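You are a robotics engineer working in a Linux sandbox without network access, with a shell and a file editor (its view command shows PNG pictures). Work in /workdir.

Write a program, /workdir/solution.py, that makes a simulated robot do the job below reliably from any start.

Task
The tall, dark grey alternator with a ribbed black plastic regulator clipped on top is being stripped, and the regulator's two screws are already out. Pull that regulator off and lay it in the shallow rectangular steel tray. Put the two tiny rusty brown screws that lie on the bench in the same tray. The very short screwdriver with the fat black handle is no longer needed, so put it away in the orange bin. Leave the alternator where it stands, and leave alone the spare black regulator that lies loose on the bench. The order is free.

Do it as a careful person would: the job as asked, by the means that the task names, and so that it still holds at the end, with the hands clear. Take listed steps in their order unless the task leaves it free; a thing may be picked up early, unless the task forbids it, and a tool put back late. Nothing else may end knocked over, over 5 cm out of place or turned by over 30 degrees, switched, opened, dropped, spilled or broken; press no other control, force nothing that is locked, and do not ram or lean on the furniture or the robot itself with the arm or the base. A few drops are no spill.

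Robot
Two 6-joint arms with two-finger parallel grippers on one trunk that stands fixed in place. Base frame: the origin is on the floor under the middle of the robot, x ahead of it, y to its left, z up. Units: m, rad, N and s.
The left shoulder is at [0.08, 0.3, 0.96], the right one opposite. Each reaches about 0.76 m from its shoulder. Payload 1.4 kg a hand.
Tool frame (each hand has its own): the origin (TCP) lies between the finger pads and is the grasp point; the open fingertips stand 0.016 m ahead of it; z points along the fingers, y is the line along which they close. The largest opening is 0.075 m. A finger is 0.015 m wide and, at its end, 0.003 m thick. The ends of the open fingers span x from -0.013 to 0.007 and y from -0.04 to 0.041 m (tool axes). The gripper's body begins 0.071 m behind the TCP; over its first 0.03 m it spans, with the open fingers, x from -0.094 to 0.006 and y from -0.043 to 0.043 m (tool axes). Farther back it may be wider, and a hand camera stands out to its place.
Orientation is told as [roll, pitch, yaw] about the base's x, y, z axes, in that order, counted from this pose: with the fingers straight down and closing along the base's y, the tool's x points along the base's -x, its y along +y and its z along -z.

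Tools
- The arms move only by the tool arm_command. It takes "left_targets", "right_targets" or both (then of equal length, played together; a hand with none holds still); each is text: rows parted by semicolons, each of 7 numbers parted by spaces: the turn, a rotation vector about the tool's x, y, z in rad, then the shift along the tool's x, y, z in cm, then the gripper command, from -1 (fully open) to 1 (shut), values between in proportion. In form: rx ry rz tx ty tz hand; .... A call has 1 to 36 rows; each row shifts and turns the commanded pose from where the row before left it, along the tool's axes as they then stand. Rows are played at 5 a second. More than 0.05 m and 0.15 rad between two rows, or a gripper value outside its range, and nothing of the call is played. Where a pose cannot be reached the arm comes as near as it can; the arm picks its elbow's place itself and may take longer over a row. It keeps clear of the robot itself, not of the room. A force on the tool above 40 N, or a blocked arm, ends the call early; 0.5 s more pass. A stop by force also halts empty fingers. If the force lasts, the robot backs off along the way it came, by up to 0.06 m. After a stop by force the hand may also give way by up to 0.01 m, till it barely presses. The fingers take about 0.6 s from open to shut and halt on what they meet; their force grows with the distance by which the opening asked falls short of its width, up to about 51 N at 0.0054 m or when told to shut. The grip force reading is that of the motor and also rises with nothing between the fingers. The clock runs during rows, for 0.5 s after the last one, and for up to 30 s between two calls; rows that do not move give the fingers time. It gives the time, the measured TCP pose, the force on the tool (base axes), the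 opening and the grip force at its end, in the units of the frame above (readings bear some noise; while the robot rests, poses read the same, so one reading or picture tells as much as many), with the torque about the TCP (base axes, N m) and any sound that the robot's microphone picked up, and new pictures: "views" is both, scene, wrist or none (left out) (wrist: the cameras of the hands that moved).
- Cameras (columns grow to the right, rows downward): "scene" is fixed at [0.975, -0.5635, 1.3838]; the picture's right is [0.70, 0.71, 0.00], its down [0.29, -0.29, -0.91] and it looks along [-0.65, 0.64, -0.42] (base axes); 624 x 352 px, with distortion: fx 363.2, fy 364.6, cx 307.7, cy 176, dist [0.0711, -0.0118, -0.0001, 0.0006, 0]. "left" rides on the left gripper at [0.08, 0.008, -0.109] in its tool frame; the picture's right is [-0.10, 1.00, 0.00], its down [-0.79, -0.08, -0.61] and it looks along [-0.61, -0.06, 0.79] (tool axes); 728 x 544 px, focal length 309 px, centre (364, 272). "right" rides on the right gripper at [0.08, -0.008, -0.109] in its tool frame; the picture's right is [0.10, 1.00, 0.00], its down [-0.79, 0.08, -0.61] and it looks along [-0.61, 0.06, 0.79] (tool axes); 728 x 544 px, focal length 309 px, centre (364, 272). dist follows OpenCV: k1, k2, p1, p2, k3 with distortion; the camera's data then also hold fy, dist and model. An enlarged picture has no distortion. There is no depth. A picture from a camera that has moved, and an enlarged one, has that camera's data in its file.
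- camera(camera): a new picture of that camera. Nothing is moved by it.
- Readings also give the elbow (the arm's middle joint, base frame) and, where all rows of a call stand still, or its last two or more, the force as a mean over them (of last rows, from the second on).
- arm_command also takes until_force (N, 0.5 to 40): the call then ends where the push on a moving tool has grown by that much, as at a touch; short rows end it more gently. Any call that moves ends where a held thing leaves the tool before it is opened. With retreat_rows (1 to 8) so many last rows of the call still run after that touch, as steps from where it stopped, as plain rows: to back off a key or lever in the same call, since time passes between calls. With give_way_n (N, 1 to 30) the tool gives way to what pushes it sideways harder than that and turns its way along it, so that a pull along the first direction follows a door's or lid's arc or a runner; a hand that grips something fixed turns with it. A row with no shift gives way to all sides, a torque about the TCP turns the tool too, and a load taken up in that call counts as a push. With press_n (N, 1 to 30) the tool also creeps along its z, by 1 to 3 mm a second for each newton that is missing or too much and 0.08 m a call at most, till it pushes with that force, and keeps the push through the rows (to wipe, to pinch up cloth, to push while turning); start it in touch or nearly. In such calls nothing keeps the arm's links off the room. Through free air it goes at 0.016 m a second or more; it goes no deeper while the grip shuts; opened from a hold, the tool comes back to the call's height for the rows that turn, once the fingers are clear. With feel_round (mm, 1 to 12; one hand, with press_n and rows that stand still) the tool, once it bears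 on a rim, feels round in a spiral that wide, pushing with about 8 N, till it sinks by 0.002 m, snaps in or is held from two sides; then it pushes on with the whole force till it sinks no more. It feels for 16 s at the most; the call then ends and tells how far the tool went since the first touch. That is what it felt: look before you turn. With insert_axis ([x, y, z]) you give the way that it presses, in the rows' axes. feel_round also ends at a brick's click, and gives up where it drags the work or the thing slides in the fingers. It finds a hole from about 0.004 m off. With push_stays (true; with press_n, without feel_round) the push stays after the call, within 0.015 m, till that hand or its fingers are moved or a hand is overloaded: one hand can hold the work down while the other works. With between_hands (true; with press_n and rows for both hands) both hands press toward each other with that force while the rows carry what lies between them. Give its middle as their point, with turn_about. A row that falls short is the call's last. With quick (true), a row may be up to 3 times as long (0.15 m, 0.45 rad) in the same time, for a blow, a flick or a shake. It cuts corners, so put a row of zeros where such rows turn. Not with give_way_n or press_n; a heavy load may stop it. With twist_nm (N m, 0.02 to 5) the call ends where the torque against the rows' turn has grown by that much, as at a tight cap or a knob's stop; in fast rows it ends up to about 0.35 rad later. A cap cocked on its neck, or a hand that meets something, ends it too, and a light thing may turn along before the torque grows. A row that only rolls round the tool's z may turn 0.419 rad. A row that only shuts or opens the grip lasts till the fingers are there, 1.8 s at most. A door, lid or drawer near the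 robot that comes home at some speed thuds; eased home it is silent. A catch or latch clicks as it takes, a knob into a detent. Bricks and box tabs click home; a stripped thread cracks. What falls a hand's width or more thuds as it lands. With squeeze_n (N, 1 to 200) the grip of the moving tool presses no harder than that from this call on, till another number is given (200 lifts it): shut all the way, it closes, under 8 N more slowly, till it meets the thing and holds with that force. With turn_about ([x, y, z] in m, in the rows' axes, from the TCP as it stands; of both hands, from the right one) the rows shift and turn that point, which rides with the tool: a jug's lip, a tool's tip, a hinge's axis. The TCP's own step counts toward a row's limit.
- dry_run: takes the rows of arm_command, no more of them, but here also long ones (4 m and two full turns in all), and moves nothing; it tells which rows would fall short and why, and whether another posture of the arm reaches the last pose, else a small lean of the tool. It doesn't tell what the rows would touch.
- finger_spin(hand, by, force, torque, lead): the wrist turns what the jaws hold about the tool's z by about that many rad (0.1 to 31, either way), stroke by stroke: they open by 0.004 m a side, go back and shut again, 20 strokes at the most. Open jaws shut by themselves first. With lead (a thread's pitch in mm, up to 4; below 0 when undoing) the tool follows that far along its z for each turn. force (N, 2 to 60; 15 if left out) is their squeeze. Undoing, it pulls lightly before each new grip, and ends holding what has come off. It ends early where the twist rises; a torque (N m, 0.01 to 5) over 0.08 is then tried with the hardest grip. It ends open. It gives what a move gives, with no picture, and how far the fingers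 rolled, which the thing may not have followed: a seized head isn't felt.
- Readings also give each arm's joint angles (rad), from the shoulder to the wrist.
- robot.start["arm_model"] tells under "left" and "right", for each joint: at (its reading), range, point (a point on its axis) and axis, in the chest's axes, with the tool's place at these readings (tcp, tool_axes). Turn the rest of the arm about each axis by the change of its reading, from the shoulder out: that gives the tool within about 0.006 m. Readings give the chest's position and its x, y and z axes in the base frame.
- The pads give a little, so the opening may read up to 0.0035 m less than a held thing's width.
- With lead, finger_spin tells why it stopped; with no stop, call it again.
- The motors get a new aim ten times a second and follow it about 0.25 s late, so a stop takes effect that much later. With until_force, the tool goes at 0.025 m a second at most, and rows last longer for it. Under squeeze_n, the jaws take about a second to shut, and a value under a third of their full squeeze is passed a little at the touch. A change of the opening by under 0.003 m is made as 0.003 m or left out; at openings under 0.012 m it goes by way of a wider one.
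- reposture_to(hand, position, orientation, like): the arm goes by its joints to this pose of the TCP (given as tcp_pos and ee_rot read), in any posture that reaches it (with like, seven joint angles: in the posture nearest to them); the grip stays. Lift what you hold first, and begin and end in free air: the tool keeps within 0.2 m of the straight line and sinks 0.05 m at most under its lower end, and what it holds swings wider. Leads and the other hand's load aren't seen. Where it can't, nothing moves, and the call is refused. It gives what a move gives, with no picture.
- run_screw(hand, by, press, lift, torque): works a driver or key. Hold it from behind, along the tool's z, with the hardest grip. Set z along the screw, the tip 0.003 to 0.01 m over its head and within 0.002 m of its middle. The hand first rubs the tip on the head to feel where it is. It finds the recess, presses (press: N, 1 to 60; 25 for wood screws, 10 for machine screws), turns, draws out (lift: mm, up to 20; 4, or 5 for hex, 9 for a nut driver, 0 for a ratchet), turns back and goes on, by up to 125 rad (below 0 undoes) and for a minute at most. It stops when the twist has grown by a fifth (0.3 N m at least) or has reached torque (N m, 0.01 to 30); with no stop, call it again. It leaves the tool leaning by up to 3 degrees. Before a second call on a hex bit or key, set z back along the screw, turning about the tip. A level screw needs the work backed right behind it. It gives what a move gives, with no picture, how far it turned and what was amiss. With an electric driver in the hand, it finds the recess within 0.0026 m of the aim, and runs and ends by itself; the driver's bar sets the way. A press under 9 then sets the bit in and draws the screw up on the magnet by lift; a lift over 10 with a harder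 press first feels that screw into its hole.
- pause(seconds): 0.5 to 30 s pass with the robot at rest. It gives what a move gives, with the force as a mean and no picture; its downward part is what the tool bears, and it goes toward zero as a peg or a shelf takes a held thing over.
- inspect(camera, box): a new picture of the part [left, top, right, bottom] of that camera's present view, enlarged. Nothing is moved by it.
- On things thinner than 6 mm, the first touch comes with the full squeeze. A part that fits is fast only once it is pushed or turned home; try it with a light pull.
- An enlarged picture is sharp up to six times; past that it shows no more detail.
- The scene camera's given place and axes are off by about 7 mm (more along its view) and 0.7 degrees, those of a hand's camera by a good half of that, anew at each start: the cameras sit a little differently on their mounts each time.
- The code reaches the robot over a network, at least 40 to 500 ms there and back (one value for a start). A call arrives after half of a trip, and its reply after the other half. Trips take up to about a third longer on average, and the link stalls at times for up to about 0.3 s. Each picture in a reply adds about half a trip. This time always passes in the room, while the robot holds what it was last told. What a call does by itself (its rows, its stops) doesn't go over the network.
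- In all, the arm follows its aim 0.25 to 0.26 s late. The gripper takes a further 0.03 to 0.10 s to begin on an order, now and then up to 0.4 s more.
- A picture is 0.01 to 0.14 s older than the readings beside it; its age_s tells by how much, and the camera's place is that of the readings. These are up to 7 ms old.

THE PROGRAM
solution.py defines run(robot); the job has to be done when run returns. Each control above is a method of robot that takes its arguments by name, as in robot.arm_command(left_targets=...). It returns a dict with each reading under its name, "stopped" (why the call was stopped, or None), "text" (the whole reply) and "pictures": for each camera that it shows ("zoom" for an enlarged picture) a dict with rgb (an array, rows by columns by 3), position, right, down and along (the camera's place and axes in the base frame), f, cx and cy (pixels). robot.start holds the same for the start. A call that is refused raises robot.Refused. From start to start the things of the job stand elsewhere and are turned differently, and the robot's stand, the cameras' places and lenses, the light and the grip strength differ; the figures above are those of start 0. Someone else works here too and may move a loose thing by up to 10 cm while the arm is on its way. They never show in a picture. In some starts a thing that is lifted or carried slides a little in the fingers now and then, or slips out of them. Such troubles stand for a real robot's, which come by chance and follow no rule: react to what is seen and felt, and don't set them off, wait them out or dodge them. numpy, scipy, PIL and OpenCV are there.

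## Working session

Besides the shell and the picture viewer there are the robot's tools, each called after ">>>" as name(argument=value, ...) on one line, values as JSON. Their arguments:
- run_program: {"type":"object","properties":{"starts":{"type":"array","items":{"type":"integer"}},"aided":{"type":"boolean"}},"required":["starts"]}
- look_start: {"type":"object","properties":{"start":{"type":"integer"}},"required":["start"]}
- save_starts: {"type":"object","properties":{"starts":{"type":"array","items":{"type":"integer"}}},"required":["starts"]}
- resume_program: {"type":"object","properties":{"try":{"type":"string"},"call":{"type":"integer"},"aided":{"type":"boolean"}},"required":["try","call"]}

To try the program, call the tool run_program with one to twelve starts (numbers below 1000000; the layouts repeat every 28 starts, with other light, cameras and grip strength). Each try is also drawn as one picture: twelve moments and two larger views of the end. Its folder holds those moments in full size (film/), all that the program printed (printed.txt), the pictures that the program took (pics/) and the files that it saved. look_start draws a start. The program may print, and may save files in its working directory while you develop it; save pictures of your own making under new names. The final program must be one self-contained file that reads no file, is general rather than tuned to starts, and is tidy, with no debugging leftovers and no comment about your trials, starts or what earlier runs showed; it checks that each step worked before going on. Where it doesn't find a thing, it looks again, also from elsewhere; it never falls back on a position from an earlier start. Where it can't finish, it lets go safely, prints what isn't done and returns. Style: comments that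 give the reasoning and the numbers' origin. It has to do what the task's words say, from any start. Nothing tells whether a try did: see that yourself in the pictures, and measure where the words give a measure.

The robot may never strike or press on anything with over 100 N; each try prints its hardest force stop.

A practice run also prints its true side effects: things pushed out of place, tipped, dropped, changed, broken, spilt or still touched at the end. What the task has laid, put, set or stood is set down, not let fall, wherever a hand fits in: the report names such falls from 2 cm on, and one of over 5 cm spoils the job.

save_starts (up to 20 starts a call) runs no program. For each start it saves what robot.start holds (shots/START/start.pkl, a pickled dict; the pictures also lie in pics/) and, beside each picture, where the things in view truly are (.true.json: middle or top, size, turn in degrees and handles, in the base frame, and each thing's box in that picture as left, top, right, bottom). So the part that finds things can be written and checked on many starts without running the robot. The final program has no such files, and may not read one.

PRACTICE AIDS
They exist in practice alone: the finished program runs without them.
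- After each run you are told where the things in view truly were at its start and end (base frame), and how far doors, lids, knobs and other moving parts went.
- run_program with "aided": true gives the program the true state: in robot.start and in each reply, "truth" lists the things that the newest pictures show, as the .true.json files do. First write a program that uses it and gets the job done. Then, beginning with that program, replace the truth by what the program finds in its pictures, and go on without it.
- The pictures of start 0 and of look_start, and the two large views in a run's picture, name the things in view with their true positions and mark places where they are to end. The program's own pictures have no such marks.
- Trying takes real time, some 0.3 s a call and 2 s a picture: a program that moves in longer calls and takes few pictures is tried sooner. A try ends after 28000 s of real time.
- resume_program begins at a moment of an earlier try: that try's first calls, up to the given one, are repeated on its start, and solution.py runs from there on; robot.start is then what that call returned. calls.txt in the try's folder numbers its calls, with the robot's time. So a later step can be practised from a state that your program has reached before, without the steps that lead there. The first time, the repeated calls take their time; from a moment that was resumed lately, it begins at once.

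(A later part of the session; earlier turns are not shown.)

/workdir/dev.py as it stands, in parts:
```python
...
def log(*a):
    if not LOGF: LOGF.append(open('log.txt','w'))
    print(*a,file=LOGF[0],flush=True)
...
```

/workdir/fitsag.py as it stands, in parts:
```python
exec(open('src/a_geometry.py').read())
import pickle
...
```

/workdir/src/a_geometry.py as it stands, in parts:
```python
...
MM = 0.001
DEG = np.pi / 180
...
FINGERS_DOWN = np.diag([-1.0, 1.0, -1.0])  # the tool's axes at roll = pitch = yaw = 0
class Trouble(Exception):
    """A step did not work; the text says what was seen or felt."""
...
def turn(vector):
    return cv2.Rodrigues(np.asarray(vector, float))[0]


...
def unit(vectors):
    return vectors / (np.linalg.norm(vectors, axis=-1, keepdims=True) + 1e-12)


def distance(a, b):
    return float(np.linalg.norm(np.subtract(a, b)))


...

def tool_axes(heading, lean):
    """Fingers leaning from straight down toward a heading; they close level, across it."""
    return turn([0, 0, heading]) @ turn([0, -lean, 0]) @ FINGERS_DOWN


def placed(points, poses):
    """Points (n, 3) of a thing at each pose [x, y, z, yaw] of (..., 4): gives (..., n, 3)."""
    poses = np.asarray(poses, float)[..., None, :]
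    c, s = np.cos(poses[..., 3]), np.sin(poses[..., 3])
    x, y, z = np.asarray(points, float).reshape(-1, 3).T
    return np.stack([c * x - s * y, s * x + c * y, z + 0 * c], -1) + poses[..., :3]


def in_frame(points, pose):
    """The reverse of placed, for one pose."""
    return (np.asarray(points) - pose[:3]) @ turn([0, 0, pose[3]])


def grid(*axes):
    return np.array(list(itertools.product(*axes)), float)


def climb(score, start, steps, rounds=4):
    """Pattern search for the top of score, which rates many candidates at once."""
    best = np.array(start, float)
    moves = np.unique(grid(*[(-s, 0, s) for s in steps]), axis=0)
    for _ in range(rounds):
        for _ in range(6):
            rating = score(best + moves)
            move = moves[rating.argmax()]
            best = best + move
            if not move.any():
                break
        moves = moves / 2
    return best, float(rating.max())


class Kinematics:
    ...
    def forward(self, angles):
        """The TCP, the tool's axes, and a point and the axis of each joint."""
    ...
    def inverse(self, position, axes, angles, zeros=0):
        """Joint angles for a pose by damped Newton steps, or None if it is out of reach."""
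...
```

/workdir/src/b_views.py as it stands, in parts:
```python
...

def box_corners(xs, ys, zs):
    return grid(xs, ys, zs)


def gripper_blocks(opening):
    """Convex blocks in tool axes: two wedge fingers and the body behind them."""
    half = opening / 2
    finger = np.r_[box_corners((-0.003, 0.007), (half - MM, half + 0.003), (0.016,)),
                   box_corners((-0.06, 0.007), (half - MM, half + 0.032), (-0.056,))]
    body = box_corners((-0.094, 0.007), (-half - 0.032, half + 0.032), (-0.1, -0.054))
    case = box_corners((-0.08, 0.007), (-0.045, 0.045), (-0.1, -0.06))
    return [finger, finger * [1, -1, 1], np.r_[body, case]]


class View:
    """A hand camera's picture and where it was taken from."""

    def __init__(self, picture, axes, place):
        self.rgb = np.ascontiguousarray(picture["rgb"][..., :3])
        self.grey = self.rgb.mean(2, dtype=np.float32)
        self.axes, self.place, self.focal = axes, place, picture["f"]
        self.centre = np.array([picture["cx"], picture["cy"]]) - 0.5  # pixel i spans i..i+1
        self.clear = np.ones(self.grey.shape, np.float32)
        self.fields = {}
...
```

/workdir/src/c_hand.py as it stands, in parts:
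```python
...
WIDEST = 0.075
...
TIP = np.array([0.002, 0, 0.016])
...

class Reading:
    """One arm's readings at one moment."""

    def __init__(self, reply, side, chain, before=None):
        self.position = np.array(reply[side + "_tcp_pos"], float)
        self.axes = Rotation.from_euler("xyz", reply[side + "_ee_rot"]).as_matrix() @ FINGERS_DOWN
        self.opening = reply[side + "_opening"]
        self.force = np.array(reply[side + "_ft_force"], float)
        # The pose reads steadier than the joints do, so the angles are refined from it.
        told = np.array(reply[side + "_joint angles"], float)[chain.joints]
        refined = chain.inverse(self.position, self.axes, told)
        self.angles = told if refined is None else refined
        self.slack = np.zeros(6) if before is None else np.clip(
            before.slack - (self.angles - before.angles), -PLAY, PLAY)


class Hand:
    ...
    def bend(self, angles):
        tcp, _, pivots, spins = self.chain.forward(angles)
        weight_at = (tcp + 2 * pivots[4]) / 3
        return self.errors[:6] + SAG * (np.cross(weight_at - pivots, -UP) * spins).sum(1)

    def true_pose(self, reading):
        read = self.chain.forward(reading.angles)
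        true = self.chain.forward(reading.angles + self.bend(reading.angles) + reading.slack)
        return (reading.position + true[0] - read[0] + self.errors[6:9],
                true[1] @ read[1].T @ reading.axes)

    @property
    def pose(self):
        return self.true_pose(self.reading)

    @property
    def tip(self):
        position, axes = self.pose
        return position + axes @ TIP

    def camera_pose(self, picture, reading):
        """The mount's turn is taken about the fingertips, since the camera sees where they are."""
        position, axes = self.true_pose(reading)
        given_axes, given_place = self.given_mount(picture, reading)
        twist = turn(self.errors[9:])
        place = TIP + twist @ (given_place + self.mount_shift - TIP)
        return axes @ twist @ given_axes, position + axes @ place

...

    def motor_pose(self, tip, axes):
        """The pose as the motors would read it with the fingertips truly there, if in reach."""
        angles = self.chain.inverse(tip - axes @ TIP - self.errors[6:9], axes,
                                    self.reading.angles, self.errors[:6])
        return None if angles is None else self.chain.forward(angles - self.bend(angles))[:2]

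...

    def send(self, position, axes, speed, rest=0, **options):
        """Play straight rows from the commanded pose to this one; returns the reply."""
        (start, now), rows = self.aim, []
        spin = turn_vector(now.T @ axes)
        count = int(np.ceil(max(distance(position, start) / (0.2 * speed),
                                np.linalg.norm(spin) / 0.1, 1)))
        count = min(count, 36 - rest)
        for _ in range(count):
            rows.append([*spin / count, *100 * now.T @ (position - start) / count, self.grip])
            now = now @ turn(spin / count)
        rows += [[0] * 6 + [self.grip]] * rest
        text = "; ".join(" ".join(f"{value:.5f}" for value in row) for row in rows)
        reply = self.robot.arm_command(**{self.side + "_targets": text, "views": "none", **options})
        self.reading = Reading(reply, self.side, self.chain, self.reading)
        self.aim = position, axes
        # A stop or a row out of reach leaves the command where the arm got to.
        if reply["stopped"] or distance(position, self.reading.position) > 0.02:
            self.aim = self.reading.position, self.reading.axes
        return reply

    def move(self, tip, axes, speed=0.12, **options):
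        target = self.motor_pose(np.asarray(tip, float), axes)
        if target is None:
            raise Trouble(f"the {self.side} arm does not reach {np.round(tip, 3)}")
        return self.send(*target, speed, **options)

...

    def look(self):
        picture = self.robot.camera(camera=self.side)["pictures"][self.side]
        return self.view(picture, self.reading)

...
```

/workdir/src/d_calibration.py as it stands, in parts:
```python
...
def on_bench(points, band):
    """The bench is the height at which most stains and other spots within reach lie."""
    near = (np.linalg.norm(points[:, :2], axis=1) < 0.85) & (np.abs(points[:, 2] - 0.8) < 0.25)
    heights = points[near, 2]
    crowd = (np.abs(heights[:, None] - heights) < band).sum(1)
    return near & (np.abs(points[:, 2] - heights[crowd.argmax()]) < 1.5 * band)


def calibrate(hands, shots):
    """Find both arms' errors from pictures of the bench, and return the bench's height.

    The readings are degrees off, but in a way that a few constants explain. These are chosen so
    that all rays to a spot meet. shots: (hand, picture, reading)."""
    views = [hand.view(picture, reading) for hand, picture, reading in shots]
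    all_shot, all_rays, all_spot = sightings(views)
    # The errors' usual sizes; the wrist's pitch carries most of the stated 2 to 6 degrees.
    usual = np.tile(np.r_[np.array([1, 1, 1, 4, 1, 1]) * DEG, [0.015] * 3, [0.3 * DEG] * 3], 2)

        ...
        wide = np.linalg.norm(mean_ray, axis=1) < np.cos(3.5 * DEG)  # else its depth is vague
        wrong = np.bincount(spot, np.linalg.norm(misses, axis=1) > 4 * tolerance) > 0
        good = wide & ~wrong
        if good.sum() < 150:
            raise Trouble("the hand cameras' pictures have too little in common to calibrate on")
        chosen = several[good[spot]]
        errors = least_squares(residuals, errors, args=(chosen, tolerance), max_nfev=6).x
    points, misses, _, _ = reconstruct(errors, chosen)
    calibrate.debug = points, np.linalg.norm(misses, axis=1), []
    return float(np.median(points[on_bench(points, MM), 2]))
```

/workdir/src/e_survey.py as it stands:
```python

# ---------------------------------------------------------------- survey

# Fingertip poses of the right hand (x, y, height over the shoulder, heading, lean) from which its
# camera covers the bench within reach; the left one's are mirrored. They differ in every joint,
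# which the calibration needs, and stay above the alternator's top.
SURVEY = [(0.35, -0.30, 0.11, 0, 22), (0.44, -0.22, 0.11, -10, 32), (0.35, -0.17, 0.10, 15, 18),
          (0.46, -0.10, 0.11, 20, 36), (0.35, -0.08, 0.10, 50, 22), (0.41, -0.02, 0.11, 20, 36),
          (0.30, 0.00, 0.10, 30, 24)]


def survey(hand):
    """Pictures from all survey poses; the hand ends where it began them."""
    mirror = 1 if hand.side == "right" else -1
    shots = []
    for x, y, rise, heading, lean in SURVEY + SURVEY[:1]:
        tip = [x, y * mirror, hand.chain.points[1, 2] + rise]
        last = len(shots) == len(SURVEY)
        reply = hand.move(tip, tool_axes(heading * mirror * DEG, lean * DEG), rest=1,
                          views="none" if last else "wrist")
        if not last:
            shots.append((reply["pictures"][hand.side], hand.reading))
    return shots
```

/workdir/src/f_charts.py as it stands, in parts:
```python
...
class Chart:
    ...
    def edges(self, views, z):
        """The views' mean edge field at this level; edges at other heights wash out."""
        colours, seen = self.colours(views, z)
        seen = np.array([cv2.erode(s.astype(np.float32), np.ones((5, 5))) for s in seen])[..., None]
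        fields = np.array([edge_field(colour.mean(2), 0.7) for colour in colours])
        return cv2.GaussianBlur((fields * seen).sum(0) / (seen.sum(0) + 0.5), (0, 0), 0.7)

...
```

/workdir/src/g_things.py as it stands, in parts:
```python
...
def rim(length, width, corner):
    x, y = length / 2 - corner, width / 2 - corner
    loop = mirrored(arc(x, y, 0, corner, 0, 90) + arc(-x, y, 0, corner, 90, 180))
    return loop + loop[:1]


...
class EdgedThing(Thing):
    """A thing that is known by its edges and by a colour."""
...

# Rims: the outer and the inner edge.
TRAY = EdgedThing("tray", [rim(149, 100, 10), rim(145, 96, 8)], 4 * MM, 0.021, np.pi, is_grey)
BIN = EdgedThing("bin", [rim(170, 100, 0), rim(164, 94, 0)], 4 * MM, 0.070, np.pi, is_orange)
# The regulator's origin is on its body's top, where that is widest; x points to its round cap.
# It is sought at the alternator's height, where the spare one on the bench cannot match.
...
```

View /workdir/v/a.png

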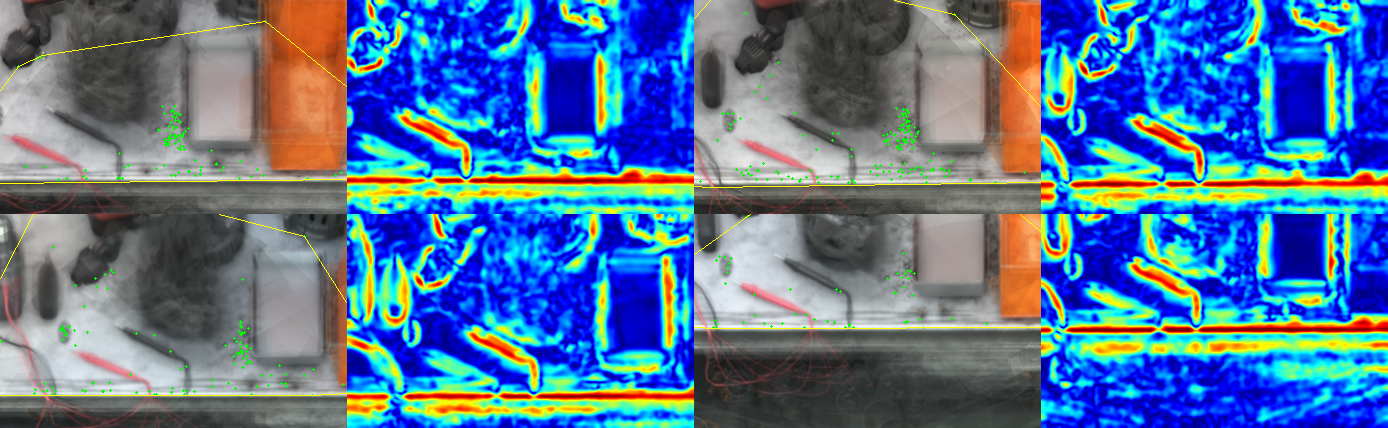

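```bash
cd /workdir && python3 - <<'E'
s=open('src/a_geometry.py').read()
a=s.index("def tool_axes(");b=s.index("def placed(")
s=s[:a]+'''def tool_axes(stance):
    """A stance is [x, y, z, heading, lean]: the fingertips' middle, with the fingers leaning from
    straight down toward a heading. They close level, across it."""
    return turn([0, 0, stance[3]]) @ turn([0, -stance[4], 0]) @ FINGERS_DOWN


def raised(stance, height):
    return stance + np.r_[0, 0, height, 0, 0]


def backed_off(stance, way):
    return stance - np.r_[way * tool_axes(stance)[:, 2], 0, 0]


'''+s[b:]
s=s.replace('''def climb(''','''def wedge(first, last):
    """Corners of a block between two level rectangles, each (x from, to, y from, to, z)."""
    return np.array([grid(end[:2], end[2:4], end[4:]) for end in (first, last)]).reshape(8, 3)


def filled(corners, spacing):
    """Points all over a wedge's faces."""
    block = corners.reshape(2, 2, 2, 3)
    lengths = [np.linalg.norm(np.diff(block, axis=i), axis=-1).max() for i in range(3)]
    shares = grid(*[np.linspace(0, 1, 2 + int(length / spacing)) for length in lengths])
    u, v, w = (np.c_[1 - s, s] for s in shares[(shares % 1 == 0).any(1)].T)
    return np.einsum("ni,nj,nk,ijkc->nc", u, v, w, block)


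def climb(''')
open('src/a_geometry.py','w').write(s)

s=open('src/b_views.py').read()
a=s.index("def box_corners(");b=s.index("class View:")
s=s[:a]+s[b:]
open('src/b_views.py','w').write(s)

s=open('src/c_hand.py').read()
s=s.replace('''class Reading:''','''def gripper_blocks(opening):
    """In tool axes: two fingers and the body behind them, as the task and the pictures give them."""
    half = opening / 2 / MM
    finger = wedge((-3, 7, half, half + 3, 16), (-60, 7, half, half + 29, -56))
    wide = max(43, half + 29)
    body = wedge((-80, 7, -wide, wide, -56), (-94, 7, -wide, wide, -71))
    case = wedge((-94, 7, -wide, wide, -71), (-94, 7, -wide, wide, -105))
    return [block * MM for block in (finger, finger * [1, -1, 1], body, case)]


def gripper_points(opening):
    """The whole hand from its fingertips, with the wrist and the camera on its stalk."""
    behind = [wedge((-80, 15, -45, 45, -105), (-60, 30, -45, 45, -200)) * MM,
              wedge((7, 92, -22, 22, -98), (7, 102, -22, 22, -135)) * MM]
    return np.concatenate([filled(block, 0.007) for block in gripper_blocks(opening)[:2]]
                          + [filled(block, 0.015) for block in gripper_blocks(opening)[2:] + behind]) - TIP


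class Reading:''')
a=s.index("    @property\n    def pose(self)");b=s.index("    def camera_pose")
s=s[:a]+'''    @property
    def stance(self):
        position, axes = self.true_pose(self.reading)
        heading = np.arctan2(-axes[0, 1], axes[1, 1])
        lean = np.arctan2(axes[:2, 2] @ [np.cos(heading), np.sin(heading)], -axes[2, 2])
        return np.r_[position + axes @ TIP, heading, lean]

'''+s[b:]
a=s.index("    def motor_pose(");b=s.index("    def send(")
s=s[:a]+'''    def motor_pose(self, stance):
        """The pose as the motors would read it with the hand truly in this stance, if in reach."""
        axes = tool_axes(stance)
        angles = self.chain.inverse(stance[:3] - axes @ TIP - self.errors[6:9], axes,
                                    self.reading.angles, self.errors[:6])
        return None if angles is None else self.chain.forward(angles - self.bend(angles))[:2]

    def reaches(self, stance):
        """With room to spare, as the arm gives up a little before it is fully stretched."""
        outward = unit(backed_off(stance, 0.2)[:3] - self.chain.shoulder)
        return self.motor_pose(stance + np.r_[0.015 * outward, 0, 0]) is not None

'''+s[b:]
a=s.index("    def move(");b=s.index("    def look(")
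s=s[:a]+'''    def move(self, stance, speed=0.12, **options):
        target = self.motor_pose(stance)
        if target is None:
            raise Trouble(f"the {self.side} arm does not reach {np.round(stance[:3], 3)}")
        return self.send(*target, speed, **options)

    def creep(self, stance, tolerance=MM):
        """Friction leaves the arm up to 5 mm off: command it further by what is missing. The arm
        is as stiff as 1 N a mm, so with the command 9 mm ahead at most, it meets things gently."""
        still = 0
        for _ in range(8):
            before = self.stance[:3]
            miss = stance[:3] - before
            log('   creep', miss * 1e3, (self.aim[0] - self.reading.position) * 1e3, self.reading.force)
            if np.abs(miss).max() < tolerance or still == 2:
                break
            lead = np.clip(self.aim[0] + 0.9 * miss - self.reading.position, -0.009, 0.009)
            self.send(self.reading.position + lead, self.aim[1], 0.025)
            still = still + 1 if distance(before, self.stance[:3]) < 0.3 * MM else 0
        return stance[:3] - self.stance[:3]

    def set_opening(self, opening, **options):
        self.grip = 1 - 2 * opening / WIDEST
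        return self.send(*self.aim, 0.02, rest=3, **options)

'''+s[b:]
s=s.replace('''        self.aim = position, axes
        # A stop''','''        self.aim = position, axes
        if reply["stopped"]: log("STOPPED", reply["text"])
        # A stop''')
open('src/c_hand.py','w').write(s)

s=open('src/e_survey.py').read()
s=s.replace('''        tip = [x, y * mirror, hand.chain.points[1, 2] + rise]
''','''        stance = np.r_[x, y * mirror, hand.chain.points[1, 2] + rise, heading * mirror * DEG, lean * DEG]
''').replace('''hand.move(tip, tool_axes(heading * mirror * DEG, lean * DEG), rest=1,
                          views=''','''hand.move(stance, rest=1, views=''')
open('src/e_survey.py','w').write(s)

s=open('src/d_calibration.py').read()
s=s.replace('''    calibrate.debug = points, np.linalg.norm(misses, axis=1), []
    return float(np.median(points[on_bench(points, MM), 2]))
''','''    log('calibrated', len(points), '%.2f' % np.median(np.linalg.norm(misses, axis=1)))
    return points[on_bench(points, MM)]
''').replace("and return the bench's height.","and return the spots that lie on it.")
open('src/d_calibration.py','w').write(s)
E
cat > src/h_room.py <<'E'


# ---------------------------------------------------------------- keeping clear

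CLEAR = 0.012  # what the hand keeps from things on its way; it is some 4 mm off its path at worst
# Ways round an obstacle: toward the robot, sideways, up, turned, leaning more.
DETOURS = grid(-np.arange(0, 0.13, 0.01), (-0.02, 0, 0.02), (0, 0.01, 0.02, 0.035, 0.05, 0.08, 0.12, 0.16),
               np.arange(-60, 61, 15) * DEG, (0, 10 * DEG))


def gap_to(across, above):
    """Distance to an upright prism, from that to its footprint and the height over its top."""
    return np.hypot(np.maximum(across, 0), np.maximum(above, 0)) + np.minimum(np.maximum(across, above), 0)


def outside_box(points, pose, size):
    """How far points lie outside a rectangle on the bench; below 0 inside it."""
    return gap_to(*np.moveaxis(np.abs(in_frame(points, pose)[..., :2]) - np.divide(size, 2), -1, 0))


class Room:
    """The bench and the things on it that the hands have to keep clear of."""

    def __init__(self, bench_spots):
        self.bench = float(np.median(bench_spots[:, 2]))
        self.border = cv2.convexHull(bench_spots[:, :2].astype(np.float32))
        self.poses = {}  # where each thing was last seen
        self.posts = {}  # name: upright cylinders (x, y, radius, height)

    def inland(self, point):
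        """How far a point is from the bench's edge; below 0 beyond it."""
        return cv2.pointPolygonTest(self.border, (float(point[0]), float(point[1])), True)

    def clearance(self, stance, shape):
        """The least gap between a hand in this stance (shape: points from its tips) and the things."""
        points = stance[:3] + shape @ tool_axes(stance).T
        height = points[:, 2] - self.bench
        gaps = [gap_to(np.hypot(points[:, 0] - x, points[:, 1] - y) - radius, height - top)
                for posts in self.posts.values() for x, y, radius, top in posts]
        gaps += [gap_to(np.abs(outside_box(points, self.poses[box], box.size) + 0.0015) - 0.0015,
                        height - box.height) for box in (TRAY, BIN) if box in self.poses]
        gaps.append(np.where(shape[:, 2] < -0.08, height, 1))  # only the fingers go to the bench
        return min(gap.min() for gap in gaps)

    def best_stance(self, hand, options, shape, way_in):
        """Of (cost, stance) options, one in reach with room all along the way in; a cost counts
        like so much less room."""
        rated = []
        for cost, stance in options:
            path = np.linspace(stance, way_in(stance), 4)
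            rated.append((min(CLEAR, *(self.clearance(s, shape) for s in path)), cost, stance))
        for room, _, stance in sorted(rated, key=lambda option: option[1] - option[0]):
            if room > MM and hand.reaches(stance) and hand.reaches(way_in(stance)):
                log('  stance', hand.side, np.r_[stance[:3] * 1e3, stance[3:] / DEG], 'room %.1f' % (room * 1e3))
                return stance
        raise Trouble(f"the {hand.side} hand finds no room within its reach")

    def route(self, hand, start, goal, shape, loaded, depth=0):
        """Stances between which straight moves are clear: where one is not, its tightest point is
        pushed out the cheapest way. A load stays low and over the bench, in case it slips."""
        steps = 3 + int(distance(start * [1, 1, 1, 0.12, 0.12], goal * [1, 1, 1, 0.12, 0.12]) / 0.008)
        path = np.linspace(start, goal, steps)
        gaps = np.array([self.clearance(stance, shape) for stance in path])
        if gaps.min() > min(CLEAR, gaps[0], gaps[-1]) - 2 * MM:
            return [goal]
        if depth < 5:
            options = path[gaps.argmin()] + DETOURS
            costs = np.linalg.norm(DETOURS * [1, 1, 1.5 if loaded else 0.7, 0.03, 0.06], axis=1)
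            if loaded:
                costs += [4 * max(0, 0.025 - self.inland(option)) for option in options]
            for via in options[np.argsort(costs)]:
                if self.clearance(via, shape) > CLEAR + 3 * MM and hand.reaches(via):
                    return (self.route(hand, start, via, shape, loaded, depth + 1)
                            + self.route(hand, via, goal, shape, loaded, depth + 1))
        raise Trouble(f"the {hand.side} hand finds no clear way")

    def bare_bench(self, views, chart):
        """Where the chart shows bare bench: pale, grey and without lines, such as a lead's or the
        front edge's. Dirt has no direction and does not count."""
        colours, seen = chart.colours(views, self.bench)
        colour = (colours * seen[..., None]).sum(0) / np.maximum(seen.sum(0), 1)[..., None]
        colour = cv2.GaussianBlur(colour.astype(np.float32), (0, 0), 2 * MM / chart.step)
        lines = cv2.GaussianBlur(chart.edges(views, self.bench), (0, 0), 3 * MM / chart.step)
        pale = colour.min(2) > np.maximum(0.7 * colour.max(2), 0.4 * np.percentile(colour, 85))
        return pale & (np.linalg.norm(lines, axis=2) < 0.27)
E
python3 - <<'E'
s=open('/workdir/src/g_things.py').read()
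s=s.replace('''# Rims: the outer and the inner edge.
TRAY = EdgedThing("tray", [rim(149, 100, 10), rim(145, 96, 8)], 4 * MM, 0.021, np.pi, is_grey)
BIN = EdgedThing("bin", [rim(170, 100, 0), rim(164, 94, 0)], 4 * MM, 0.070, np.pi, is_orange)
''','''class Container(EdgedThing):
    """Known by the outer and the inner edge of its rim."""

    def __init__(self, name, length, width, height, wall, corner, has_colour):
        rims = [rim(length - 2 * d, width - 2 * d, max(0, corner - d)) for d in (0, wall)]
        super().__init__(name, rims, 4 * MM, height * MM, np.pi, has_colour)
        self.size = np.array([length, width]) * MM


TRAY = Container("tray", 149, 100, 21, 2, 10, is_grey)
BIN = Container("bin", 170, 100, 70, 3, 0, is_orange)
FLOOR = 0.003  # of both, over the bench
''')
open('/workdir/src/g_things.py','w').write(s)
E
```

```text
(no output)
```

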